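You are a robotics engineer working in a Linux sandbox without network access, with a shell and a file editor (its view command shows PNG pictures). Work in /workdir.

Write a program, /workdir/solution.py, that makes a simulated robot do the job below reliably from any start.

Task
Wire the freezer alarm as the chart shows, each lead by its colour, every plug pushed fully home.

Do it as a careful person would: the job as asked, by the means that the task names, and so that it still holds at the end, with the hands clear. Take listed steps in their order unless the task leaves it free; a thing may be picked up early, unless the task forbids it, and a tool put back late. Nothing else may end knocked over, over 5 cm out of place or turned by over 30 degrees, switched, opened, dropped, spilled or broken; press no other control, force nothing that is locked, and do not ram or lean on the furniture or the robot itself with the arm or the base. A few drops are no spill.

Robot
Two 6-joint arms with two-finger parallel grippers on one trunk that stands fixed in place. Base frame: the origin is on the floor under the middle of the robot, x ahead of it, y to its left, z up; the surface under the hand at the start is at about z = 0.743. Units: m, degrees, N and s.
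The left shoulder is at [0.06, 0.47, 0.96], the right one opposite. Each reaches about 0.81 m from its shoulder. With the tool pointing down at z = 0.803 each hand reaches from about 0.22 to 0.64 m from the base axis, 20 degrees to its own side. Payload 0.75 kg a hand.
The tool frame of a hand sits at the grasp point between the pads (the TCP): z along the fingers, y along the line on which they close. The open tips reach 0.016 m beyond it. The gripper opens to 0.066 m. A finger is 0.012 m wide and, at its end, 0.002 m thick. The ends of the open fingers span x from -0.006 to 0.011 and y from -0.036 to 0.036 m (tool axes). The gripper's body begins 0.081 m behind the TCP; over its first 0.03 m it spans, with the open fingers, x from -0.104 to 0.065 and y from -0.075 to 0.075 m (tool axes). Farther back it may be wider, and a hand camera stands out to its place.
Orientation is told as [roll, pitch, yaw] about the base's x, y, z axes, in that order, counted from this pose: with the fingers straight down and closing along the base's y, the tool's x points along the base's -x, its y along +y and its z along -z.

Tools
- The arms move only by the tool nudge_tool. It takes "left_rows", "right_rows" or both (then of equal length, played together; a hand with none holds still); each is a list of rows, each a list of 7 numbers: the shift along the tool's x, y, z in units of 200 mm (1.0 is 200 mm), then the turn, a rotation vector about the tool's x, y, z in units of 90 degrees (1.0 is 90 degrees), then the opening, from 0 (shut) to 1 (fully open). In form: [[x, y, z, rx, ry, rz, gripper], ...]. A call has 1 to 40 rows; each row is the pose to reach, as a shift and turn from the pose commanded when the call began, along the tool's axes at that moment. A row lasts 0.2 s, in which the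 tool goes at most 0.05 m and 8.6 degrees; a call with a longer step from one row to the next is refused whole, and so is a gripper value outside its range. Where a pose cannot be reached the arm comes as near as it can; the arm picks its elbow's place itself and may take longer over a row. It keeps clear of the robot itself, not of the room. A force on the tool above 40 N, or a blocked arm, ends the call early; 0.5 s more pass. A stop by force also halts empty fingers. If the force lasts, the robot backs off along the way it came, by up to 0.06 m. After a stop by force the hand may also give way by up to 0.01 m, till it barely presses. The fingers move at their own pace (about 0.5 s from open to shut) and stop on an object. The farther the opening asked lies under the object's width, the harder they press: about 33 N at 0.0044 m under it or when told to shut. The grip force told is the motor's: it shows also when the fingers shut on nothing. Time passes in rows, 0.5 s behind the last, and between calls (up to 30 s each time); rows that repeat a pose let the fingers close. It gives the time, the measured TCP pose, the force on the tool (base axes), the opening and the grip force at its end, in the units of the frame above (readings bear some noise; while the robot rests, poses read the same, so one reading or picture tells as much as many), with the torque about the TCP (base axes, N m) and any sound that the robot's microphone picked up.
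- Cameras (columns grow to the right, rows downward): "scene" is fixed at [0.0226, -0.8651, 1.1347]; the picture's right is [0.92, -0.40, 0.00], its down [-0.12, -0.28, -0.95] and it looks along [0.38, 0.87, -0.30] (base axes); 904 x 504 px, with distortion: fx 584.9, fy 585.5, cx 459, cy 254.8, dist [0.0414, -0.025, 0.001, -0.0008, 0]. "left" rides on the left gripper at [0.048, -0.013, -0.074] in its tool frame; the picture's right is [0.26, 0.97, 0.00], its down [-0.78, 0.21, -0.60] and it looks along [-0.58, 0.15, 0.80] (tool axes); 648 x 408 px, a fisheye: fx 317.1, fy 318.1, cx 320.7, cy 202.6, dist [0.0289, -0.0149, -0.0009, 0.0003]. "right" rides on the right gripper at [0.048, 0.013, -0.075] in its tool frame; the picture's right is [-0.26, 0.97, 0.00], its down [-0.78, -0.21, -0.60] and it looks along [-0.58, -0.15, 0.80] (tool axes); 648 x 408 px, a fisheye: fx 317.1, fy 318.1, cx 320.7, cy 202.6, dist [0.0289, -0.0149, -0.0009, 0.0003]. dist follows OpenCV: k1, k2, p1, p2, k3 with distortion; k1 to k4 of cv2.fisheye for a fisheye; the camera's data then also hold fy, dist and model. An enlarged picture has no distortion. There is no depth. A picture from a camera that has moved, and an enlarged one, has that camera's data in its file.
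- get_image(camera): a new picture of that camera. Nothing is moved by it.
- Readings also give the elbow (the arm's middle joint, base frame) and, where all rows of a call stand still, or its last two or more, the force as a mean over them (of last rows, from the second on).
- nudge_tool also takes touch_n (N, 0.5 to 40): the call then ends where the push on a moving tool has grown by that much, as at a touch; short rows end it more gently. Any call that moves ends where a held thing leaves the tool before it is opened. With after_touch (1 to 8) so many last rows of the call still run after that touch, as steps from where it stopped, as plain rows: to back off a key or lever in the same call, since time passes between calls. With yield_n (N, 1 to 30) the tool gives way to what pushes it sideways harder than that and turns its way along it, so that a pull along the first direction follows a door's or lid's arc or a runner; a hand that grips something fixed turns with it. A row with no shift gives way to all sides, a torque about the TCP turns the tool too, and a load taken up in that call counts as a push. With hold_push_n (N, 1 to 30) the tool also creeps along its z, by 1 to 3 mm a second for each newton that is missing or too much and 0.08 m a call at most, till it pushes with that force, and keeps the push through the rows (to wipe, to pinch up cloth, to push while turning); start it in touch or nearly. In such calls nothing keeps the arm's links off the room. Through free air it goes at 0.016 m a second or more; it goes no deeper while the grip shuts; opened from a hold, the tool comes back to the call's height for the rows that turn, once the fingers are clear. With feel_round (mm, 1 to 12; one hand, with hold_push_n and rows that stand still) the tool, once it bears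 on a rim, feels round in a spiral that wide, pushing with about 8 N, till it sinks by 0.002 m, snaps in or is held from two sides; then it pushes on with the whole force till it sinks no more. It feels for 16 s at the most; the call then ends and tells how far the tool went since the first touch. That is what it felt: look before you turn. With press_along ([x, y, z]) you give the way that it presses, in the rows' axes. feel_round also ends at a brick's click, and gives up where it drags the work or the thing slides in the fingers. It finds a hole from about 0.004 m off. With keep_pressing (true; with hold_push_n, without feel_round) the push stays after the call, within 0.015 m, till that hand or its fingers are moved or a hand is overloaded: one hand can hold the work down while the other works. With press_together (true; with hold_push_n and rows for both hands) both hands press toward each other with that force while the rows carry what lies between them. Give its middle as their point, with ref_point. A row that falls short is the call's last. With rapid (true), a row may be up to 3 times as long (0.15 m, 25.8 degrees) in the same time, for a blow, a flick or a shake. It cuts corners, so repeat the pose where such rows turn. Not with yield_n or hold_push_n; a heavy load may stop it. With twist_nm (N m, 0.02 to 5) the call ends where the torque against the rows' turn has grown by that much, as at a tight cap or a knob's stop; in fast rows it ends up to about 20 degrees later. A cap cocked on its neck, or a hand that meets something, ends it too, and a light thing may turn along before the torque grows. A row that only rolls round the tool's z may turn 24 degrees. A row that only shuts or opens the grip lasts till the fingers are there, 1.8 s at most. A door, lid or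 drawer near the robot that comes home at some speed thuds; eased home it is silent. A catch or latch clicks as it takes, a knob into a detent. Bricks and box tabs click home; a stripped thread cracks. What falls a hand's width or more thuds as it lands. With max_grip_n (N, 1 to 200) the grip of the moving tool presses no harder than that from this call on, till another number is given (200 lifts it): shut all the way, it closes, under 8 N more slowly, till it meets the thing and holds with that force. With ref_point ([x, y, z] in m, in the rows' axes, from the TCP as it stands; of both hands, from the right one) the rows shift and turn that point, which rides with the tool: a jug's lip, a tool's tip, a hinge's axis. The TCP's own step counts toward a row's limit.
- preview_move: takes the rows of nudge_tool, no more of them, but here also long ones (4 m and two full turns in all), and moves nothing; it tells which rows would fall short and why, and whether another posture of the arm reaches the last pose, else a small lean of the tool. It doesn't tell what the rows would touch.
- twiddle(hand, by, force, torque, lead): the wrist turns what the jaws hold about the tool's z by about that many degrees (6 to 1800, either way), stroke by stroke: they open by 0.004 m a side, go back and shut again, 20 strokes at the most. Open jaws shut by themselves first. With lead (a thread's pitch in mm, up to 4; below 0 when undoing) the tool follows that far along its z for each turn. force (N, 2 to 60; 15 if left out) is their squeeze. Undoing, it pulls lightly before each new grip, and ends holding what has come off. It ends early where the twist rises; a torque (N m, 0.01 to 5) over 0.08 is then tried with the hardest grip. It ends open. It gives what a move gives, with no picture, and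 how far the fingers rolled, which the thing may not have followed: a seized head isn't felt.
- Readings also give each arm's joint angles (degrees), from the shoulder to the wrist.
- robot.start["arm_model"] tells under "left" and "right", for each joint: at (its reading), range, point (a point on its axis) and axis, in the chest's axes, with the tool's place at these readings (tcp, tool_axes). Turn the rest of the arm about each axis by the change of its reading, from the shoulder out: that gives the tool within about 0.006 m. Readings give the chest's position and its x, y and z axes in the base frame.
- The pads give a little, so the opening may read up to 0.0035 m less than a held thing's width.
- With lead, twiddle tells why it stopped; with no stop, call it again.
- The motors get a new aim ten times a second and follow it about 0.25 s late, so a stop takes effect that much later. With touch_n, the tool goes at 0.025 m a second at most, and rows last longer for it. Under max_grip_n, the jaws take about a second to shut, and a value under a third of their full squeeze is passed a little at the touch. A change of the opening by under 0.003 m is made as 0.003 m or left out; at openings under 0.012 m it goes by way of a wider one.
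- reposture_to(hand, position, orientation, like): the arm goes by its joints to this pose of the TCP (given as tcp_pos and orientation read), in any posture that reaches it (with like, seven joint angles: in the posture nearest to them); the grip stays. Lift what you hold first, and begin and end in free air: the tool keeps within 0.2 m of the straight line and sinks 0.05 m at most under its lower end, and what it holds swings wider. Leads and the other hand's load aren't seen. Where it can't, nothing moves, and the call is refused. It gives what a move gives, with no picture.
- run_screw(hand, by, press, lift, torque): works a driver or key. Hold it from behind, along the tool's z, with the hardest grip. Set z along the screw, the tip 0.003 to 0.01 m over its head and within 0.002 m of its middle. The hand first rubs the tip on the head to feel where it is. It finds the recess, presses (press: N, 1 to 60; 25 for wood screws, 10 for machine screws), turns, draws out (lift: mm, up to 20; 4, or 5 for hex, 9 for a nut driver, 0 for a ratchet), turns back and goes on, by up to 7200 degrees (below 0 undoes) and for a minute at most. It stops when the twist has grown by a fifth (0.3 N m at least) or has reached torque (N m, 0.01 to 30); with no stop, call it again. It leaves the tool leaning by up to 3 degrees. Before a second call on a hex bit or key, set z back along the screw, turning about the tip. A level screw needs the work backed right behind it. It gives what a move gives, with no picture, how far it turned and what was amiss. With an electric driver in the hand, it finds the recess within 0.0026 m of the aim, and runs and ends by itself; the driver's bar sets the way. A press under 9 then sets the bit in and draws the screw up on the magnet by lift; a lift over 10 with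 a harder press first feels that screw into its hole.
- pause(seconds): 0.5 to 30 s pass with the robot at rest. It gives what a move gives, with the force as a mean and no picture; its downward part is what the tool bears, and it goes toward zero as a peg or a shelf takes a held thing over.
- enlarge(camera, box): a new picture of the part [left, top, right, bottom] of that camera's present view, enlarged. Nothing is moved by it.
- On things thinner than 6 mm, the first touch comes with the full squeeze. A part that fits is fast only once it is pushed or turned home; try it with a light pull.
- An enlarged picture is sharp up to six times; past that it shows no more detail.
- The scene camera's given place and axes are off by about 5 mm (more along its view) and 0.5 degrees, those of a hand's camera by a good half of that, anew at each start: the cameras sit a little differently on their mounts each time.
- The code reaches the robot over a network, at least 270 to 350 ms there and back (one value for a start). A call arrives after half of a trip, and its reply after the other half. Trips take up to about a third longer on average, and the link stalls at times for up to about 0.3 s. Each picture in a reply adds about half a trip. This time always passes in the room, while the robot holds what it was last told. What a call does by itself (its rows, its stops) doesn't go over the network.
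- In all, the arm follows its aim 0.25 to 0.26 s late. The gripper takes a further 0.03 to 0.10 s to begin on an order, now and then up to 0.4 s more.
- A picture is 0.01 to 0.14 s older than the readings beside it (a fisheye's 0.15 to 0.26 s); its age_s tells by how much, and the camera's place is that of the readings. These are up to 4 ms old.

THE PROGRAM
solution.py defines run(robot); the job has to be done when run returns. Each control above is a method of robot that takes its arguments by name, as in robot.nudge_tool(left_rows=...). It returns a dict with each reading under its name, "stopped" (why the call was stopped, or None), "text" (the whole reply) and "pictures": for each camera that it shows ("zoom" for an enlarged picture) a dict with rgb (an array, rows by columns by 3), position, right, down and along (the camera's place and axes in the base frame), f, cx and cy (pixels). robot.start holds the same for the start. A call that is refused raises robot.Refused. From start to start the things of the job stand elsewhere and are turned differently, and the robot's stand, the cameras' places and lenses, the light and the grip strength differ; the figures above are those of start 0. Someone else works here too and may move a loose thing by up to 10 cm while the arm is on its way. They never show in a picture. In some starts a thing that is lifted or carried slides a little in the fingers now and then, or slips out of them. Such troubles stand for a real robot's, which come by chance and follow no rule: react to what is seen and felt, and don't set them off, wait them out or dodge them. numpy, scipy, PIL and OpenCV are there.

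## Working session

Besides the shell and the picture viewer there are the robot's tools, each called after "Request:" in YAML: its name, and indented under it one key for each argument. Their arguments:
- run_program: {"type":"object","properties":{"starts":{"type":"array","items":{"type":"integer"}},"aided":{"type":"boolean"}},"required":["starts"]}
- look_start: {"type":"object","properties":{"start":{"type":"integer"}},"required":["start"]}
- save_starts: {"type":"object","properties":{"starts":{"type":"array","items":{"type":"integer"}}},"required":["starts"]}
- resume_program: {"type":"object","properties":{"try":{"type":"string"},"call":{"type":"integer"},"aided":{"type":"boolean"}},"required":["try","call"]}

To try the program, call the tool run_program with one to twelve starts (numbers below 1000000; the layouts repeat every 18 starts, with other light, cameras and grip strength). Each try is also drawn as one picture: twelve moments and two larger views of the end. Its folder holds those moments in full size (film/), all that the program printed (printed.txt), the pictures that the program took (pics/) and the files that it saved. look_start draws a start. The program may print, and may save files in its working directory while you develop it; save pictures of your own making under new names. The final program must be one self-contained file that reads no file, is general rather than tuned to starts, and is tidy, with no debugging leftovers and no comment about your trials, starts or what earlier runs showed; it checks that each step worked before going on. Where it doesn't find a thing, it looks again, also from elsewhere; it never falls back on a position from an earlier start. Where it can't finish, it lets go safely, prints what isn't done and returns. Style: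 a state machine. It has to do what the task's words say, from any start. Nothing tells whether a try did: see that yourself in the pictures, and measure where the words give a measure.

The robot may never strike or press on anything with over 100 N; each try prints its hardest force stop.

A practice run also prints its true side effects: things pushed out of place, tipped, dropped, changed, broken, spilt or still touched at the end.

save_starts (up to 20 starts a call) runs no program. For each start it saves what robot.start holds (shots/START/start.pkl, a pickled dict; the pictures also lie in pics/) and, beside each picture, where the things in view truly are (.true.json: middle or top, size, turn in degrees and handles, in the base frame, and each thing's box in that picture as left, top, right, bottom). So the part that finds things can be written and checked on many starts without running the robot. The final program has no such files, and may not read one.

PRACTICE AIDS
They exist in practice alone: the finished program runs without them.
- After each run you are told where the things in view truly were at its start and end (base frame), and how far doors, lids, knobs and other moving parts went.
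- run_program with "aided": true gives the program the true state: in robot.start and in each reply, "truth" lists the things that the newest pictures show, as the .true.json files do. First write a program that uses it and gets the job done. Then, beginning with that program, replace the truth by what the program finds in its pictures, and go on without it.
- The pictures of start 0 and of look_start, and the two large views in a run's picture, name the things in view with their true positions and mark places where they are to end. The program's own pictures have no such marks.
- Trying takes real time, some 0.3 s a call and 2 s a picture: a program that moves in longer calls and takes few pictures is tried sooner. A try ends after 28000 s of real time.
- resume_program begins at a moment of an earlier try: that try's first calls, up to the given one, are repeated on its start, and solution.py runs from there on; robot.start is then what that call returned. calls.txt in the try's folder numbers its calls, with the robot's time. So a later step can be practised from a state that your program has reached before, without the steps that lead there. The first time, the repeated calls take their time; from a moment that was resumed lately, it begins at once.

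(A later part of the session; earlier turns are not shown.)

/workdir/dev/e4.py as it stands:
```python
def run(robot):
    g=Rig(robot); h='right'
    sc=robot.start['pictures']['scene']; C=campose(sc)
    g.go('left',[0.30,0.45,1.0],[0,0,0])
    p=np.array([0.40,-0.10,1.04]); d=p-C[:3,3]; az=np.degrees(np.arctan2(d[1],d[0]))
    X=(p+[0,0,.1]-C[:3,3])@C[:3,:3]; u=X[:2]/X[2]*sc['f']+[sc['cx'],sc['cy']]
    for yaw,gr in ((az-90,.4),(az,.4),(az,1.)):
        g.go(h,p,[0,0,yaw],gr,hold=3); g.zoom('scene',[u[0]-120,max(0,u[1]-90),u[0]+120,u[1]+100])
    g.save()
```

```bash
cd /workdir/src; cat s6*.py
```

```text
# ---------------------------------------------------------------------------------------------
# The state machine
# ---------------------------------------------------------------------------------------------

class Wiring:
    """Each state is a method that returns the next state, or raises a Setback.

    survey -> read_chart -> scan -> choose -> grasp -> lay_down -> scan
                             |                  '-> carry -> align -> push -> release -> check
                             '-> inspect -> check or finish             '-> back_off -> carry
    check -> scan, or regrip -> push where a gap is left. A Setback leads to recover -> scan.
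    """

    MOST_SETBACKS = 60
    MOST_TRIES = 12
    MOST_GAP = 0.8
    # The hardest push on a plug in newtons, for the first grip and for each new one.
    PUSHES = (24, 26, 28, 30, 30, 32, 32)
    # Views of the labels for the left arm: y, yaw, tilt and distance.
    LABEL_VIEWS = ((250, 0, 35, 320), (70, -25, 32, 260), (360, 35, 30, 220), (200, -55, 35, 210),
                   (220, 55, 35, 210), (90, 0, 25, 190), (330, -30, 22, 190))
    # The steps toward a socket: where the pin's tip goes, and the share of its error made good.
    APPROACH = ((-17, 0.9), (-14, 0.8), (-11.5, 0.7), (-9, 0.7), (-6.5, 0.7), (-4, 0.7),
                (-1.8, 0.7), (2.5, 0.8))
    AIM_OFFSETS = ((0, 0), (0, 0), (0, 1.3), (0, -1.3), (1.3, 0), (-1.3, 0))

    def __init__(self, robot):
        self.robot = robot
        self.arms = [Arm(robot, name) for name in ("left", "right")]
        self.scene_gains = white_balance(Picture(robot.start["pictures"]["scene"]))
        self.wiring = {}
        self.gaps = {}
        self.checked = set()
        self.tries, self.regrips, self.setbacks = Counter(), Counter(), Counter()
        self.views, self.plugs, self.mirages = [], {}, []
        self.job = self.held = None
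        self.roll = self.misses = self.touch = self.searches = 0

    def run(self):
        state = self.survey
        state = restore(self) or state  # DEV
        while state is not None:
            note_state(self, state)  # DEV
            try:
                state = state()
            except (Setback, self.robot.Refused) as trouble:
                print(f"{state.__name__}: {trouble}")
                state = self.after_setback(state)

    def after_setback(self, state):
        self.setbacks[state.__name__] += 1
        if state == self.finish:
            return None
        if sum(self.setbacks.values()) > self.MOST_SETBACKS:
            return self.finish
        if state in (self.survey, self.read_chart):
            return state if self.setbacks[state.__name__] < 6 else self.finish
        return self.recover

    # ----- Moves that several states share -----

    def rise(self, arm):
        """Lifts the hand to the height at which it can cross the table."""
        x, y, z = arm.pose[:3, 3]
        if z < TRANSIT_Z - 12:
            arm.travel(frame(arm.pose[:3, :3], (min(x, -55), y, TRANSIT_Z)), 20)
        arm.drop_anchor()
        arm.settle_command()

    def cross_to(self, arm, pose):
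        """Goes up, across and down to a pose."""
        self.rise(arm)
        x, y, z = pose[:3, 3]
        if z < TRANSIT_Z - 12:
            arm.travel(frame(pose[:3, :3], (min(x, -55), y, TRANSIT_Z)))
        arm.travel(pose, 20 if z < TRANSIT_Z else 40)

    def park(self, arm, y=420.0):
        pose = invert(arm.board) @ shift(280, y * arm.side, 1040) @ attitude(0, 5)
        if np.linalg.norm(pose[:3, 3] - arm.pose[:3, 3]) > 25:
            self.cross_to(arm, pose)

    def make_way_for(self, arm):
        for other in self.arms:
            if other is not arm:
                self.park(other)

    def scene(self, pixels=None):
        """A picture from the scene camera, enlarged round these pixels if any are given."""
        if pixels is None:
            data = self.robot.get_image(camera="scene")["pictures"]["scene"]
        else:
            size = np.array(self.robot.start["pictures"]["scene"]["rgb"].shape[1::-1])
            low = np.clip(pixels.min(0), 0, size - 80)
            box = [int(value) for value in (*low, *np.clip(pixels.max(0), low + 80, size))]
            data = self.robot.enlarge(camera="scene", box=box)["pictures"]["zoom"]
        return Picture(data, self.scene_gains)

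    def plug_pose(self):
        return self.job.arm.pose @ self.held

    def pin_tip(self):
        """Where the tip of the held plug's pin is, counted from the socket's mouth."""
        return apply(invert(self.job.socket.mouth) @ self.plug_pose(), (self.job.socket.depth, 0, 0))

    def look_at_plug(self, arm, pose, margin, socket=None):
        points = apply(pose, fill((-42, -9, -7), (6, 9, 7), 50))
        if socket is not None:
            points = np.vstack([points, grid((0,), socket.y + np.array((-25, 25)), (-5, 36))])
        return arm.look_at(points, margin)

    def measure_held(self, picture):
        """Finds how the plug sits in the fingers."""
        arm = self.job.arm
        if arm.width < 4:
            self.held = None
            raise Setback("the fingers hold no plug")
        x, _, z = self.held[:3, 0]
        square = held_pose(frame(np.outer(unit(np.array([x, 0, z])), (1, 0, 0)),
                                 self.held[:3, 3] * (1, 0, 1)))
        pose = fit_plug(picture, self.wiring[self.job.socket], arm.pose @ square, 7,
                        within((5, 0.7, 3), (0.1, 12, 1.5)), pitches=(-16, -8, 0, 8, 16))
        self.held = held_pose(invert(arm.pose) @ pose)
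        note("held: tips at", apply(invert(self.held), (0, 0, TIP_Z)), "tilt", np.degrees(np.arcsin(self.held[2, 0])), "width", arm.width)  # DEV

    def take_bearing(self, picture, plug_pose):
        """Anchors the arm's pose to the labels by the socket, as far as the plug leaves them free."""
        arm, labels = self.job.arm, copy.deepcopy(picture)
        labels.hide(apply(plug_pose, np.vstack(PlugOutline.SOLIDS)))
        arm.drop_anchor()
        labels.pose = arm.pose @ arm.mount
        arm.anchor(fit_labels(labels, self.job.socket.y, 4, within(0.3, 0.1)))
        picture.pose = arm.pose @ arm.mount

    def measure_at_socket(self):
        """Finds the held plug and, where they show between the fingers, the socket's labels."""
        picture = self.look_at_plug(self.job.arm, self.plug_pose(), 14, self.job.socket)
        before = self.pin_tip()  # DEV
        self.measure_held(picture)
        with contextlib.suppress(Setback):
            self.take_bearing(picture, self.plug_pose())
        if np.allclose(self.job.arm.trim, np.eye(4)): note("NO BEARING")  # DEV
        note("TIP", self.pin_tip(), "was", before, "angles", to_vector(upright(self.plug_pose()))[4:])  # DEV

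    def tip_at(self, x, y=0.0, z=0.0):
        """The tool's pose that puts the pin's tip here, counted from the socket's mouth."""
        socket = self.job.socket
        return socket.mouth @ shift(x - socket.depth, y, z) @ turn("x", self.roll) @ invert(self.held)

    def firmly_held(self):
        along, _, height = apply(invert(self.held), (0, 0, TIP_Z))
        return -22 < along < -6 and height < 0.8 and 9 < self.job.arm.width < 13.5

    # ----- States -----

    def survey(self):
        """Finds the board and teaches each arm where it truly is."""
        attempt = self.setbacks["survey"]
        for arm in self.arms:
            arm.expect_board(np.eye(4))
            arm.settle_command()
            arm.opening = VIEW_OPENING
            arm.travel(shift(250, (190 + 40 * (attempt % 3)) * arm.side, 1030) @ attitude(0, 35))
        board = guess_board([self.scene(), *(arm.look() for arm in self.arms)])
        for arm in self.arms:
            arm.expect_board(board)
        for arm in self.arms:
            self.make_way_for(arm)
            arm.travel(shift(-250, (250 + 40 * attempt) * arm.side, 150) @ attitude())
            ends = apply(arm.pose, grid((-10, 10), (-28, 28), (0, TIP_Z)))
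            arm.mount = fit_fingers(arm.look_at(ends, 15), arm.mount, arm.width)
            for y, yaw, tilt, distance in self.LABEL_VIEWS:
                target = np.array([0, y * arm.side, 15])
                pose = view_pose(arm, target, yaw * arm.side, tilt, distance)
                if strain(arm, pose) < np.inf:
                    doubt = (60, 35, 20)[min(len(arm.sightings), 2)]
                    arm.travel(pose, 40)
                    picture = arm.look_at(target + grid((0,), (-130, 130), (-20, 40)), doubt)
                    arm.calibrate(fit_labels(picture, target[1], doubt, within(doubt, doubt / 12)))
            if len(arm.sightings) < 3:
                raise Setback(f"the {arm.name} hand saw too few labels")
        return self.read_chart

    def read_chart(self):
        attempt = self.setbacks["read_chart"]
        for arm in self.arms:
            self.park(arm, (170, 300, 420)[attempt % 3])
        to_board = invert(self.arms[0].board)
        whole = Picture(self.robot.start["pictures"]["scene"])
        whole.pose = to_board @ whole.pose
        wide = self.scene(whole.pixels(grid((150, 330), (-300, 300), (50, 300))))
        wide.pose = to_board @ wide.pose
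        _, ends = find_bars(wide)
        lefts, rights = ends[::2], ends[1::2]
        rim = np.vstack([2 * lefts - rights, 2.3 * rights - 1.3 * lefts])
        rim += 0.3 * np.tile(lefts - lefts.mean(0), (2, 1))
        rays = np.c_[(rim - wide.centre) / wide.focal, np.ones(len(rim))]
        close = self.scene(whole.pixels(apply(wide.pose, 1000 * rays)))
        close.pose = to_board @ close.pose
        self.wiring = read_wiring(close)
        for colour in LEAD_COLOURS:
            print(f"The {colour} lead joins", " and ".join(map(str, self.sockets_of(colour))))
        return self.scan

    def sockets_of(self, colour):
        return [socket for socket in SOCKETS if self.wiring[socket] == colour]

    def empty_sockets(self, colour):
        return [socket for socket in self.sockets_of(colour) if socket not in self.gaps]

    def scan(self):
        """Looks over the table for loose plugs, from other places after a fruitless look."""
        self.job = self.held = None
        if len(self.gaps) == len(SOCKETS):
            return self.inspect
        stations = ((250, 0, 210), (430, 0, 150), (110, -25, 150), (300, 40, 150), (330, -45, 150))
        y, yaw, z = stations[self.searches]
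        if not self.searches:
            self.views = []
        for arm in self.arms:
            self.rise(arm)
        for arm in sorted(self.arms, key=lambda arm: arm.side * arm.pose[1, 3]):
            arm.opening = FULL_OPENING
            if self.searches:
                self.make_way_for(arm)
            for tilt in (0, 22):
                pose = shift(-260, y * arm.side, z) @ attitude(yaw * arm.side, tilt)
                if arm.reaches(pose):
                    arm.travel(pose, 40)
                    picture = arm.look()
                    for socket in self.gaps:
                        picture.hide(apply(socket.mouth, fill((-48, -9, -9), (0, 9, 9), 50)))
                    self.views.append(TableView(picture))
        self.plugs = {}
        for colour in LEAD_COLOURS:
            wanted, found = len(self.empty_sockets(colour)), []
            seen = [plug for view in self.views if wanted for plug in view.plugs(colour)]
            for plug, mirage in itertools.product(seen, self.mirages):
                if mirage.colour == colour and np.linalg.norm(plug.middle - mirage.middle) < 30:
                    plug.score -= 0.25
            seen = [plug for plug in seen if plug.score > 0.95 - 0.08 * self.searches]
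            for plug in sorted(seen, key=lambda plug: -plug.score):
                if all(np.linalg.norm(plug.middle - other.middle) > 40 for other in found):
                    found.append(plug)
            self.plugs[colour] = sorted(found[:wanted], key=lambda plug: -plug.middle[1])
            if found: note(colour, *[f"({p.middle[0]:.0f},{p.middle[1]:.0f}) {heading(p.pose):.0f}deg s{p.score:.2f};" for p in found])  # DEV
        draw_table(self)  # DEV
        return self.choose

    def pairs(self):
        """Each loose plug that is in sight, with the socket that it is to go into."""
        for colour, plugs in self.plugs.items():
            sockets = self.empty_sockets(colour)
            if len(plugs) == 1 and heading(plugs[0].pose) < 0:
                sockets.reverse()
            yield from zip(plugs, sockets)

    def urgency(self, plug, socket):
        """Low for a lead that is half done or near the board, and for the end that pulls it."""
        others = [other for other in self.plugs[plug.colour] if other is not plug]
        rank = 150 * max(0, self.tries[socket] - 2)
        if len(self.empty_sockets(plug.colour)) == 1 or self.tries[socket]:
            return rank - 100
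        if not others:
            return rank + 400
        slack = (np.linalg.norm(plug.middle - others[0].middle)
                 - np.linalg.norm((-60, socket.y, PLUG_Z) - others[0].middle))
        return rank - max(plug.middle[0], others[0].middle[0]) + slack / 20

    def spots_for(self, plug, socket):
        """Places to lay a plug down that its lead can reach."""
        cords = np.vstack([np.zeros((0, 3)), *(view.cords(plug.colour) for view in self.views)])
        fixed = self.gaps.keys() & self.sockets_of(plug.colour)
        tether = apply(fixed.pop().mouth, (-40, 0, 0)) if fixed else None
        return free_spots(plug, socket, cords, tether)

    def choose(self):
        """Picks the next plug, and the arm and grip for it."""
        for plug, socket in sorted(self.pairs(), key=lambda pair: self.urgency(*pair)):
            if self.tries[socket] >= self.MOST_TRIES:
                continue
            jobs = list(filter(None, (direct_job(arm, plug, socket) for arm in self.arms)))
            for job in jobs:
                job.cost += 60 * (self.tries[socket] % 3 == 2)
            if all(job.cost > 40 for job in jobs):
                jobs += filter(None, [moving_job(self.arms, plug, socket, self.spots_for(plug, socket))])
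            if jobs:
                self.job = min(jobs, key=lambda job: job.cost)
                self.tries[socket] += 1
                self.searches = self.misses = self.touch = 0
                self.checked.clear()
                note_job(self.job)  # DEV
                return self.grasp
        self.searches = (self.searches + 1) % 5
        if self.searches:
            return self.scan
        if self.mirages:
            self.mirages = []
            return self.scan
        return self.inspect

    def grasp(self):
        """Closes in on the plug by sight, grips it and lifts it off the table."""
        arm, plug, grip = self.job.arm, self.job.plug, self.job.grip
        self.make_way_for(arm)
        arm.opening = GRASP_OPENING + 5
        self.cross_to(arm, plug.pose @ grip @ shift(z=-HOVER))
        lying = within((15, 15, 8), (0.1, 5, 15))
        self.mirages.append(plug)
        plug.pose = upright(fit_plug(self.look_at_plug(arm, plug.pose, 50), plug.colour, plug.pose,
                                     25, lying, yaws=(-14, -7, 0, 7, 14)))
        self.mirages.pop()
        if strain(arm, plug.pose @ grip) == np.inf:
            raise Setback(f"the {plug.colour} plug lies too awkwardly for this grip")
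        arm.travel(plug.pose @ grip @ shift(z=-22), 12)
        plug.pose = upright(fit_plug(self.look_at_plug(arm, plug.pose, 25), plug.colour, plug.pose,
                                     6, lying))
        arm.opening = GRASP_OPENING
        for back in (13, 6, 0):
            arm.steer(plug.pose @ grip @ shift(z=-back))
            note("  descend", back, to_vector(invert(plug.pose @ grip @ shift(z=-back)) @ arm.pose), "plug z", plug.middle[2] - PLUG_Z)  # DEV
        arm.grip(0)
        self.held = held_pose(invert(grip))
        arm.travel(arm.pose @ shift(z=-30), 8)
        self.measure_held(self.look_at_plug(arm, self.plug_pose(), 25))
        if self.job.spot is not None:
            return self.lay_down
        if not self.firmly_held():
            raise Setback(f"the {plug.colour} plug sits badly in the fingers")
        return self.carry

    def lay_down(self):
        """Lays the held plug on its spot on the table."""
        arm = self.job.arm
        pose = self.job.spot @ self.job.level_grip
        if np.linalg.norm(pose[:2, 3] - arm.pose[:2, 3]) > 30:
            self.cross_to(arm, shift(z=15) @ pose)
        arm.travel(shift(z=3) @ pose, 6)
        arm.grip(GRASP_OPENING + 3)
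        self.held = None
        arm.travel(arm.pose @ shift(z=-35), 10)
        return self.scan

    def carry(self):
        """Brings the plug down in front of its socket."""
        arm = self.job.arm
        cost, self.roll = insertion_roll(arm, self.job.socket, self.held)
        if cost == np.inf:
            raise Setback("the plug cannot reach its socket as it is held")
        self.cross_to(arm, self.tip_at(-STAND_OFF - 20, z=25))
        arm.travel(self.tip_at(-STAND_OFF), 8)
        self.measure_at_socket()
        return self.align

    def align(self):
        """Steers the pin onto the socket's axis and into its mouth."""
        arm, socket = self.job.arm, self.job.socket
        # The pictures tell distance least well, so a touch that seemed to come early or late
        # shifts the aim along the line of sight.
        sight = socket.mouth[:3, 3] - (arm.pose @ arm.mount)[:3, 3]
        aim = self.AIM_OFFSETS[self.misses] + self.touch * sight[1:] / sight[0]
        for x, gain in self.APPROACH:
            across = self.pin_tip()[1:]
            arm.steer(self.tip_at(x, *across + gain * (aim - across)),
                      apply(self.held, (socket.depth, 0, 0)), turning=x < -13)
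            note("  step", x, self.pin_tip(), "aim", aim)  # DEV
            if x == -9:
                self.measure_at_socket()
                if not self.firmly_held():
                    raise Setback("the plug has slid in the fingers")
        self.measure_at_socket()
        return self.push

    def push(self):
        """Pushes straight on, harder and with a rocking whenever the plug stalls, past its snap."""
        arm, socket = self.job.arm, self.job.socket
        depth = self.pin_tip()[0]
        mouth = shift(-depth) @ arm.pose
        deepest = min(socket.depth + 6, depth + self.gaps.get(socket, np.inf) + 3.5)
        force, advance, since_snap = 2.0, np.inf, 0
        while force <= self.PUSHES[self.regrips[socket]] and since_snap < 3 and depth < deepest:
            pivot = apply(self.held, (socket.depth - np.clip(depth / 2, 0, 8), 0, 0))
            height = apply(self.plug_pose(), (PLUG_MIDDLE, 0, 0))[2]
            levelling = np.interp(height, (-2.8, -0.8, 0.8, 2.8), (8, 0, 0, -8))
            move = arm.rock if force >= 6 and (advance < 0.6 or since_snap) else arm.press
            move(shift(depth + 1) @ mouth, pivot, np.array([force, 0, levelling]))
            advance = self.pin_tip()[0] - depth
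            depth += advance
            since_snap += since_snap > 0 or "snap" in arm.heard
            note("  push", force, self.pin_tip(), "F", arm.force, "w", arm.width, move.__name__, "h", height, arm.heard)  # DEV
            if depth > 4:
                self.gaps[socket] = np.inf
            elif force >= (8 if depth < 2.5 else 16):
                return self.back_off
            force += 2.0 * (advance < 1.5)
            if arm.force > 35 or clearance(arm, arm.pose) < 0.3:
                break
        return self.release

    def back_off(self):
        """Draws back from a missed socket, to try again a little aside."""
        arm = self.job.arm
        self.gaps.pop(self.job.socket, None)
        arm.relax()
        self.measure_at_socket()
        self.touch = np.clip((self.touch + self.pin_tip()[0]) / 2, -1.5, 1.5)
        arm.travel(shift(-STAND_OFF) @ arm.pose, 6)
        self.misses += 1
        if self.misses == len(self.AIM_OFFSETS):
            raise Setback(f"the pin does not find {self.job.socket}")
        return self.carry

    def release(self):
        """Lets go of the plug in its socket."""
        arm = self.job.arm
        self.held = None
        arm.relax()
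        arm.grip(GRASP_OPENING + 9)
        arm.travel(arm.pose @ shift(z=-22), 8)
        return self.check

    def check(self):
        """Measures how far the plug stands proud of its socket."""
        arm, socket, colour = self.job.arm, self.job.socket, self.wiring[self.job.socket]
        self.checked.add(socket)
        picture = self.look_at_plug(arm, socket.mouth, 30, socket)
        self.take_bearing(picture, shift(-8) @ socket.mouth)
        if colour_share(picture, colour, shift(-5) @ socket.mouth) < 0.25:
            self.gaps.pop(socket, None)
            raise Setback(f"no plug is in {socket}")
        pose = fit_plug(picture, colour, shift(-2) @ socket.mouth, 9,
                        within((8, 0.1, 0.01), (0.1, 0.02, 1)))
        self.gaps[socket] = PLUG_SEATED_X - pose[0, 3]
        note("SEATED", socket, to_vector(invert(socket.mouth) @ pose))  # DEV
        if self.gaps[socket] > self.MOST_GAP and self.regrips[socket] + 1 < len(self.PUSHES):
            self.checked.remove(socket)
            self.regrips[socket] += 1
            if self.regrips[socket] != 2:
                return self.regrip
        return self.inspect if self.job.plug is None else self.scan

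    def regrip(self):
        """Takes hold again of a plug that is not home."""
        arm, socket = self.job.arm, self.job.socket
        held = invert(grip_pose(30, 0, PLUG_MIDDLE - 3))
        _, roll = insertion_roll(arm, socket, held)
        goal = shift(-self.gaps[socket]) @ socket.mouth @ turn("x", roll) @ invert(held)
        arm.settle_command()
        for back in (14, 7, 2, 0):
            arm.steer(goal @ shift(z=-back))
        arm.grip(0)
        self.held = held
        self.measure_at_socket()
        return self.push

    def inspect(self):
        """Goes to the next plug that has not been looked at since a lead was last handled."""
        held = invert(grip_pose(30, 0, PLUG_MIDDLE))
        for socket in SOCKETS:
            if socket in self.gaps and socket not in self.checked:
                options = [(*insertion_roll(arm, socket, held), arm) for arm in self.arms]
                options.sort(key=lambda option: option[0])
                other_arm = self.regrips[socket] == 2 and options[1][0] < 30
                cost, roll, arm = options[int(other_arm)]
                self.job = Job(socket, arm, cost, grip=invert(held))
                self.make_way_for(arm)
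                arm.opening = GRASP_OPENING + 9
                self.cross_to(arm, socket.mouth @ turn("x", roll) @ invert(held) @ shift(z=-25))
                return self.check
        return self.finish

    def recover(self):
        """Lets go of whatever is held and clears the table for a new look."""
        job = self.job
        if self.held is not None and job.socket in self.gaps:
            return self.release
        if self.held is not None and job.spot is None:
            spots = self.spots_for(Plug(self.wiring[job.socket], self.plug_pose()), job.socket)
            job.spot = next((spot for spot in spots if strain(job.arm, spot @ job.level_grip) < 10), None)
            if job.spot is not None:
                return self.lay_down
        self.held = None
        for arm in self.arms:
            if arm.opening < GRASP_OPENING:
                arm.grip(GRASP_OPENING + 3)
            self.rise(arm)
        return self.scan

    def finish(self):
        """Takes both hands clear and tells what is left undone."""
        undone = [str(socket) for socket in SOCKETS if self.gaps.get(socket, np.inf) > self.MOST_GAP]
        print(f"Not done: no plug is home in {', '.join(undone)}." if undone else "All plugs are home.")
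        for arm in self.arms:
            arm.grip(VIEW_OPENING)
            self.park(arm)


def run(robot):
    Wiring(robot).run()
```

```bash
cd /workdir/src; cat e4.py hook.py off.py; cat ../summ.py ../pr.sh ../mont.py; ls ..; ls ../runs 2>/dev/null | tail -20
```

```text
def _swing(arm, pose, point, force, axis, degrees):
    middle, width = arm.band(arm.joints)
    lag = middle + arm.give(point, force)
    pivot = shift(*apply(pose, point)); rest = arm.joints_for(pose)
    sw = [arm.joints_for(pivot @ turn(axis, degrees * side) @ invert(pivot) @ pose) for side in (1, 1, 0, -1, -1, 0)]
    way = np.clip(3 * (sw[0] - rest), -width, width)
    sw = [q + lag + way * s for q, s in zip(sw, (1, 1, -1, -1, -1, 1))]
    arm.play(arm.glide(sw[0], 15.0) + [arm.linkage.pose(q) for q in sw[1:]])
_K = [0]
def _push(self):
    arm, socket = self.job.arm, self.job.socket
    depth = self.pin_tip()[0]
    mouth = shift(-depth) @ arm.pose
    deepest = min(socket.depth + 6, depth + self.gaps.get(socket, np.inf) + 3.5)
    since_snap = 0
    for force in (2, 4, 6, 8) + (10,) * 4 + (14,) * 4 + (18,) * 4 + (22,) * 4:
        pivot = apply(self.held, (socket.depth - np.clip(depth / 2, 0, 8), 0, 0))
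        if force < 6: arm.press(shift(depth + 1) @ mouth, pivot, np.array([force, 0, 0])); kind = 'press'
        else:
            _K[0] += force >= 10
            kind = ('z', 1.8) if force < 10 else (('z', 1.8), ('y', 2.0), ('z', 3.0), ('x', 5.0))[_K[0] % 4]
            _swing(arm, shift(depth + 1) @ mouth, pivot, np.array([force, 0, 0]), *kind)
        advance = self.pin_tip()[0] - depth
        depth += advance
        since_snap += since_snap > 0 or "snap" in arm.heard
        note("  push", float(force), self.pin_tip(), "F", arm.force, "w", arm.width, kind, 'adv', advance, 'ang', to_vector(arm.pose @ invert(mouth))[3:], arm.heard)
        if depth > 4: self.gaps[socket] = np.inf
        elif force >= (8 if depth < 2.5 else 16): return self.back_off
        if since_snap >= 3 or depth > deepest or arm.force > 35: break
    return self.release
_push.__name__ = 'push'
Wiring.push = _push
_LIMIT_OVERRIDE = 230


# ---- development aids ----
import pickle as _pickle, time as _time, os as _os, traceback as _tb
np.set_printoptions(precision=2, suppress=True, linewidth=220)
_LOG = []; _CALLS = [0]; _OUT = ['.']
def note(*a):
    print(f"#{_CALLS[0]}", *[f"{x:.2f}" if isinstance(x, (float, np.floating)) else x for x in a], flush=True)
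def note_reply(arm, r):
    extra = [l for l in r['text'].split('\n') if not l.startswith(('left_', 'right_', 'chest', 'time_s', 'stops so')) and 'joints allow' not in l]
    if extra: note('  reply', extra)
_RESTORE = None; _LIMIT = [globals().get("_LIMIT_OVERRIDE", 1200)]
def _plain(x):
    if isinstance(x, Socket): return ('S', SOCKETS.index(x))
    if isinstance(x, Arm): return ('A', x.side)
    if isinstance(x, (Job, Plug, Fit)): return ('O', type(x).__name__, _plain(vars(x)))
    if isinstance(x, dict): return ('D', isinstance(x, Counter), [(_plain(k), _plain(v)) for k, v in x.items()])
    if isinstance(x, (list, set)): return ('L', isinstance(x, set), [_plain(v) for v in x])
    if isinstance(x, tuple): return ('T', [_plain(v) for v in x])
    if isinstance(x, np.ndarray): return ('N', x.shape, x.ravel().tolist())
    return ('V', x.item() if isinstance(x, np.generic) else x)
def _rich(x, w):
    k = x[0]
    if k == 'S': return SOCKETS[x[1]]
    if k == 'A': return w.arms[x[1] < 0]
    if k == 'O': return globals()[x[1]](**_rich(x[2], w))
    if k == 'D': return (Counter if x[1] else dict)({_rich(a, w): _rich(b, w) for a, b in x[2]})
    if k == 'L': return (set if x[1] else list)(_rich(v, w) for v in x[2])
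    if k == 'T': return tuple(_rich(v, w) for v in x[1])
    if k == 'N': return np.array(x[2]).reshape(x[1])
    return x[1]
def note_state(w, state):
    note('STATE', state.__name__)
    _LOG.append(dict(kind='state', call=_CALLS[0], state=state.__name__, w=_plain({k: v for k, v in vars(w).items() if k not in ('robot', 'arms', 'views')}),
                     arms=[_plain({k: v for k, v in vars(a).items() if k not in ('robot', 'lens', 'linkage')}) for a in w.arms]))
    if _CALLS[0] > _LIMIT[0] and state.__name__ == 'scan': raise _Enough()
class _Enough(Exception): pass
def restore(w, e=None):
    e = e or _RESTORE
    if e is None: return None
    vars(w).update(_rich(e['w'], w)); _CALLS[0] = e['call']
    for a, s in zip(w.arms, e['arms']): vars(a).update(_rich(s, w))
    return getattr(w, e['state'])
def keep(arm, p):
    _LOG.append(dict(kind='picture', call=_CALLS[0], arm=arm.name, pose=p.pose, mount=arm.mount, width=arm.width, gains=arm.gains, joints=arm.joints, board=arm.board))
def draw(o, pose):
    targets = o.locate(pose, 2.5)[1]
    im = np.ascontiguousarray((255 * (np.clip(o.picture.rgb, 0, 255) / 255) ** .75).astype(np.uint8)[..., ::-1])
    im[cv2.Canny(np.uint8(o.picture.free * 255), 50, 100) > 0] = (255, 120, 0)
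    for pts, c in ((o.edges(pose)[1], (255, 255, 0)), (targets, (255, 0, 255))):
        for u, v in pts: cv2.circle(im, (int(np.clip(u, -9, 2000) * 8), int(np.clip(v, -9, 2000) * 8)), 5, c, -1, cv2.LINE_AA, 3)
    cv2.imwrite(f'{_OUT[0]}/fit_{_CALLS[0]:04d}_{type(o).__name__[0]}.jpg', im)
def save_image(tag, im): cv2.imwrite(f'{_OUT[0]}/fit_{_CALLS[0]:04d}_{tag}.jpg', np.clip(im, 0, 255).astype(np.uint8))
def note_job(j):
    g = j.grip
    note('JOB', j.plug.colour, j.plug.middle[:2], heading(j.plug.pose), '->', j.socket, j.arm.name, 'tilt', np.degrees(np.arcsin(g[0, 2])), 'roll', np.degrees(np.arcsin(g[2, 1])), 'along', apply(g, (0, 0, 13))[0], 'cost', float(j.cost), '' if j.spot is None else f'SPOT {j.spot[:2, 3]} {heading(j.spot):.0f}')
def note_path(arm, poses):
    if not arm.sightings: return
    c = min(clearance(arm, arm.true_pose(arm.linkage.solve(p), arm.errors)) for p in poses)
    if c < 4: note('  TIGHT PATH', c)
def draw_table(w):
    ims = []
    for v in w.views[-4:]:
        im = np.ascontiguousarray(np.clip(v.shown, 0, 255).astype(np.uint8)[..., ::-1])
        for ps in w.plugs.values():
            for p in ps:
                cv2.polylines(im, [np.int32(apply(p.pose, [(-32, -11, 0), (2, -11, 0), (20, 0, 0), (2, 11, 0), (-32, 11, 0)])[:, :2] - v.CORNER)], False, (255, 255, 255), 1)
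        ims.append(np.ascontiguousarray(im.swapaxes(0, 1)[::-1, ::-1]))
    save_image('table', np.vstack(ims))
    W = np.array([(i.max(2) > 0) / (50 + np.linalg.norm(v.CELLS[..., :2] - v.eye[:2], axis=2).T[::-1, ::-1]) for i, v in zip(ims, w.views[-4:])])
    W = np.array([cv2.erode(x, np.ones((7, 7))) for x in W]).argmax(0)
    save_image('map', np.take_along_axis(np.array(ims), W[None, ..., None], 0)[0])
def _first():
    s = _RESTORE['start']
    for p in s['pictures'].values(): p['rgb'] = np.full(p['rgb'], 128, np.uint8)
    return s
class _Spy:
    def __init__(s, robot): s._r = robot; s.start = robot.start if _RESTORE is None else _first(); s.Refused = robot.Refused; _LOG.append(dict(kind='start', call=0, reply=s.start))
    def __getattr__(s, n):
        def f(**k):
            r = getattr(s._r, n)(**k); _CALLS[0] += 1; _LOG.append(dict(kind=n, call=_CALLS[0], args=k, reply=r)); return r
        return f
if 'run' in globals():
    _run = run
    def run(robot):
        t = _time.time()
        try: _run(_Spy(robot))
        except _Enough: print('DEV LIMIT')
        except Exception: print(_tb.format_exc()); raise
        finally:
            _pickle.dump(_LOG, open('log.pkl', 'wb')); print('real', round(_time.time() - t), 'cpu', round(_time.process_time()))
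import sol,pickle,sys,glob,time,os
from sol import *
sys.path.insert(0,'/workdir')
from mont import mont
sol._OUT[0]='/workdir/tmp/o'
def load(run):
    d=sorted(glob.glob(f'/workdir/runs/{run}*'),key=len)[0]; L=pickle.load(open(d+'/log.pkl','rb')); P={}
    for e in L:
        if e['kind'] in('enlarge','get_image'): P[e['call']]=dict(data=list(e['reply']['pictures'].values())[0],args=e['args'])
        if e['kind']=='picture': P[e['call']].update(e)
    return L,P
def pic(e):
    p=Picture(e['data'],e['gains']); p.pose=e['pose']; sol._CALLS[0]=e['call']
    for s in(-1,1): p.hide(apply(p.pose@invert(e['mount']),finger_points(e['width'],s)))
    return p
class Rb:
    def __init__(s,L): s.start=L[0]['reply']
def show(files,cols,w): cv2.imwrite('/workdir/tmp/a.png',mont(files,cols,w))
import sys,re,glob
def summ(d,lo=0,hi=1e9):
    out=[];st='';tip='';push='';snap='';first=False
    sq=lambda s:re.sub(r'\s+',' ',s).replace('[ ','[').replace(' ]',']')
    short=lambda s:s.replace("the ","").replace("alarm's ","").replace(" FREEZER box","").replace(" box","b").replace('right','R').replace('left','L').replace('tilt ','t').replace('roll ','r').replace('along ','a').replace('cost ','c')
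    for l in open(d+'/printed.txt'):
        l=l.rstrip(); m=re.match(r'#(\d+) +(.*)',l)
        if not m:
            if l.startswith('  '): continue
            if not l.startswith('The ') and out: out[-1][1]+=' !!'+re.sub(r'in row.*hand\): ','',l)[:80]
            elif not l.startswith('The '): print(l)
            continue
        n,t=int(m[1]),re.sub(r'(\d\.\d)\d',r'\1',sq(m[2]))
        if t.startswith('JOB'): out.append([n,short(re.sub(r'\.\d*','',t[4:]))]); first=True
        elif t.startswith('STATE'):
            if st=='push' and out: out[-1][1]+=f' | in{tip}{snap} {push}'; snap=push=''
            st=t[6:]
            if st=='inspect' and not out[-1][1].startswith('inspect'): out.append([n,st])
            if st in('regrip',): out[-1][1]+=f' REGRIP#{n}'
        elif t.startswith('TIP'): tip=t[4:t.index(']')+1]
        elif t.startswith('push'):
            v=t.replace('[',' ').split(); push=f'{float(v[1]):.0f}N@{v[2]}'
            if 'snap' in t: snap=' snap'+push
        elif t.startswith('held') and first: v=t.replace('[',' ').replace(']',' ').split(); out[-1][1]+=f' held({v[3]},{v[5]})'+(' W'+v[-1] if float(v[-1])>12.1 else ''); first=False
        elif t.startswith('SEATED'): v=t[t.index('[')+1:-1].split(); out[-1][1]+=f" {short(t[7:t.index(' [')]) if out[-1][1].startswith('inspect') else 'S'}={v[0]}"
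        elif ('leant' in t or 'NO BEAR' in t or 'TIGHT PATH 0' in t) and out: out[-1][1]+=f' !!#{n}'+t[:60]
    for n,t in out:
        if lo<=n<=hi and (len(sys.argv)>2 or not re.fullmatch(r'[^!|W]*(WHITE)?[^!|W]*\| [^!|]*snap[^!|]*S=[\d.]*',t)): print(f'#{n}',t)
for d in sorted(glob.glob(f'/workdir/runs/{sys.argv[1]}')): print('==',d); summ(d,*map(int,sys.argv[2:]))
#!/bin/bash
awk -v a=$2 -v b=$3 '/^#/{n=substr($1,2)+0} n>=a&&n<=b' /workdir/runs/$1/printed.txt | grep -vE "${4:-XXXX}" | sed 's/  */ /g' | cut -c1-150
import sys,cv2,numpy as np
def mont(ims,cols,w=None):
    ims=[cv2.imread(i) if isinstance(i,str) else i for i in ims]
    if w: ims=[cv2.resize(i,(w,int(round(i.shape[0]*w/i.shape[1]))),interpolation=cv2.INTER_AREA if w<i.shape[1] else cv2.INTER_CUBIC) for i in ims]
    W=max(i.shape[1] for i in ims); rows=[]
    for k in range(0,len(ims),cols):
        H=max(i.shape[0] for i in ims[k:k+cols])
        r=np.zeros((H,W*cols,3),np.uint8)
        for j,i in enumerate(ims[k:k+cols]): r[:i.shape[0],j*W:j*W+i.shape[1]]=i
        rows.append(r)
    return np.vstack(rows)
if __name__=='__main__':
    cv2.imwrite(sys.argv[1],mont(sys.argv[4:],int(sys.argv[2]),int(sys.argv[3]) or None))
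bak
dev
mont.py
pics
pr.sh
runs
sheet.py
shots
solution.py
src
start0
summ.py
tmp
021_start0
022_start0
023_start0
024_start0
025_start0
025_start14
025_start17
025_start6
026_start1
026_start2
026_start3
026_start4
026_start5
026_start6
027_start4
028_start1
028_start2
028_start3
028_start5
028_start6
```

```bash
cd /workdir; python3 summ.py '026_start6' 0 2000; ls runs/026_start6 | grep -E 'map' | tr '\n' ' '
```

```text
== /workdir/runs/026_start6
#55 purple [-37 90] 68 -> BELL L t18 r-24 a-14 c40 held(-15.9,2.0) !!grasp: the purple plug sits badly in the fingers
#82 purple [-118 69] 44 -> BELL L t30 r0 a-13 c22 held(-11.6,-2.6) | in[4. -0.5 0.0] 24N@13.7 S=-2.1 REGRIP#127 | in[11.7 -0.2 0.3] snap22N@16.6 24N@18.2 S=1.4
#159 purple [-123 -397] -84 -> BELLb R t30 r0 a-13 c7 held(-11.4,-2.4) | in[0.3 0.3 -0.6] snap12N@12.6 14N@14.0 S=0.7
#211 green [-48 -232] -92 -> BLACK R t24 r16 a-14 c22 !!grasp: the green plug lies too awkwardly for this grip
#224 green [-48 -232] -92 -> BLACK R t24 r16 a-14 c22 !!grasp: the green plug lies too awkwardly for this grip
#237 green [-48 -232] -92 -> BLACK R t0 r10 a-14 c41 SPOT [-110 -214] -90 held(-14.5,-2.0)
#264 green [-111 -200] -92 -> BLACK R t30 r0 a-13 c4 held(-12.2,-2.5) | in[1.4 0.0 -0.0] snap18N@14.6 20N@17.0 S=0.9
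#317 green [-97 243] 84 -> A L t30 r0 a-13 c4 held(-11.6,-2.5) | in[1.8 -0.2 -0.3] snap12N@16.1 14N@16.8 S=1.0
#368 red [-157 -298] -84 -> BATTERYb R t30 r0 a-13 c9 held(-12.7,-2.4) | in[-0.1 0.3 0.5] snap14N@8.1 14N@9.9 S=0.9
#417 red [-246 29] 100 -> DC IN R t30 r0 a-13 c19 held(-14.0,-1.9) | in[0.8 0.2 -0.3] snap20N@11.6 22N@12.5 S=0.9
#471 orange [-169 313] 100 -> LAMPb L t30 r0 a-13 c25 held(-16.6,0.3) | in[1.7 0.1 0.4] snap16N@14.7 18N@18.2 S=1.3
#524 orange [-196 -134] -124 -> LAMP R t18 r24 a-14 c36 held(-15.1,-0.0) | in[1.4 0.3 -0.3] 24N@13.7 S=-2.3 REGRIP#574 | in[12.0 -0.0 0.3] snap14N@14.9 18N@16.2 S=1.3
#602 yellow [-161 346] 92 -> WHITE L t30 r0 a-13 c4 held(-14.4,-2.5) | in[2.6 0.1 0.3] snap18N@13.9 20N@15.5 S=1.2
#673 yellow [-169 -78] -84 -> B L t30 r0 a-13 c24 !!grasp: the yellow plug is not where it was expected !!lay_down: the left arm was stopped the force on the tool passed its limit at 46 
#698 yellow [-216 -71] -92 -> B L t30 r0 a-13 c7 held(-13.4,-2.5) | in[1.9 -0.1 -0.3] 24N@14.5 S=-2.0 REGRIP#743 | in[13.0 0.6 -0.2] 26N@15.9 S=-1.4
#766 inspect LAMPb=0.8 WHITE=0.8 A=0.9 B=-1.6 REGRIP#782 | in[11.7 0.5 -0.1] 30N@16.8 B=-1.2 REGRIP#807 | in[12.1 0.7 -0.1] 26N@18.0 B=-1.8 REGRIP#831 | in[11.1 0.5 0.0] 30N@16.4 B=-1.8 REGRIP#856 | in[11.1 0.5 0.0] 32N@17.4 B=-1.6 BELL=0.5 LAMP=0.9 DC IN=1.0 BLACK=-0.1 REGRIP#899 | in[12.2 0.2 1.] 24N@18.6 BLACK=1.0 BELLb=0.1 REGRIP#925 | in[12. -0.1 0.4] 26N@15.9 BELLb=0.1 BELLb=0.4 BATTERYb=0.3 !!Not done: no plug is home in the alarm's B. !!real 2272 cpu 60
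fit_0055_map.jpg fit_0082_map.jpg fit_0159_map.jpg fit_0211_map.jpg fit_0224_map.jpg fit_0237_map.jpg fit_0264_map.jpg fit_0317_map.jpg fit_0368_map.jpg fit_0417_map.jpg fit_0471_map.jpg fit_0524_map.jpg fit_0602_map.jpg fit_0655_map.jpg fit_0663_map.jpg fit_0673_map.jpg fit_0698_map.jpg 
```

```bash
cd /workdir; D=runs/026_start6; python3 mont.py tmp/a.png 1 1256 $D/fit_0055_map.jpg $D/fit_0524_map.jpg $D/fit_0655_map.jpg $D/fit_0698_map.jpg; ls $D | grep -E 'fit_06[789]'; ./pr.sh 026_start6 673 700
```

```text
fit_0673_map.jpg
fit_0673_table.jpg
fit_0678_P.jpg
fit_0680_P.jpg
fit_0686_P.jpg
fit_0698_map.jpg
fit_0698_table.jpg
#673 yellow (-169,-78) -84deg s0.84;
#673 STATE choose
#673 JOB yellow [-169. -78.] -84.00 -> the alarm's B left tilt 30.00 roll 0.00 along -13.48 cost 24.90 
#673 STATE grasp
#678 plug yellow support 0.68 filled 0.57 moved [ 1.36 -1.88 -0.57 0. 2.82 -6.01]
#680 plug yellow support 0.67 filled 0.55 moved [ 1.02 0.39 0.04 0. -0.79 -0.23]
#681 descend 13 [0.09 0.67 1.18 0.22 0.48 0.48] plug z -0.09
#682 descend 6 [-0.77 -0.86 0.92 0.07 0.28 0.56] plug z -0.09
#683 descend 0 [-0.77 -0.6 0.32 0.17 0.28 0.56] plug z -0.09
#686 plug yellow support 0.98 filled 0.44 moved [ 7.56 0.43 1.9 -0. -4.25 0.46]
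grasp: the yellow plug is not where it was expected
#686 STATE recover
#686 STATE lay_down
#688 reply ['stopped in row 4 (left hand): the force on the tool passed its limit at 46 N (the readings are from after the stop); the commanded pose i
lay_down: the left arm was stopped in row 4 (left hand): the force on the tool passed its limit at 46 N (the readings are from after the stop); the co
#688 STATE recover
#689 reply ['heard: thud']
#690 STATE scan
#698 yellow (-216,-71) -92deg s1.21;
#698 STATE choose
#698 JOB yellow [-216. -71.] -92.00 -> the alarm's B left tilt 30.00 roll 0.00 along -13.48 cost 7.49 
#698 STATE grasp
```

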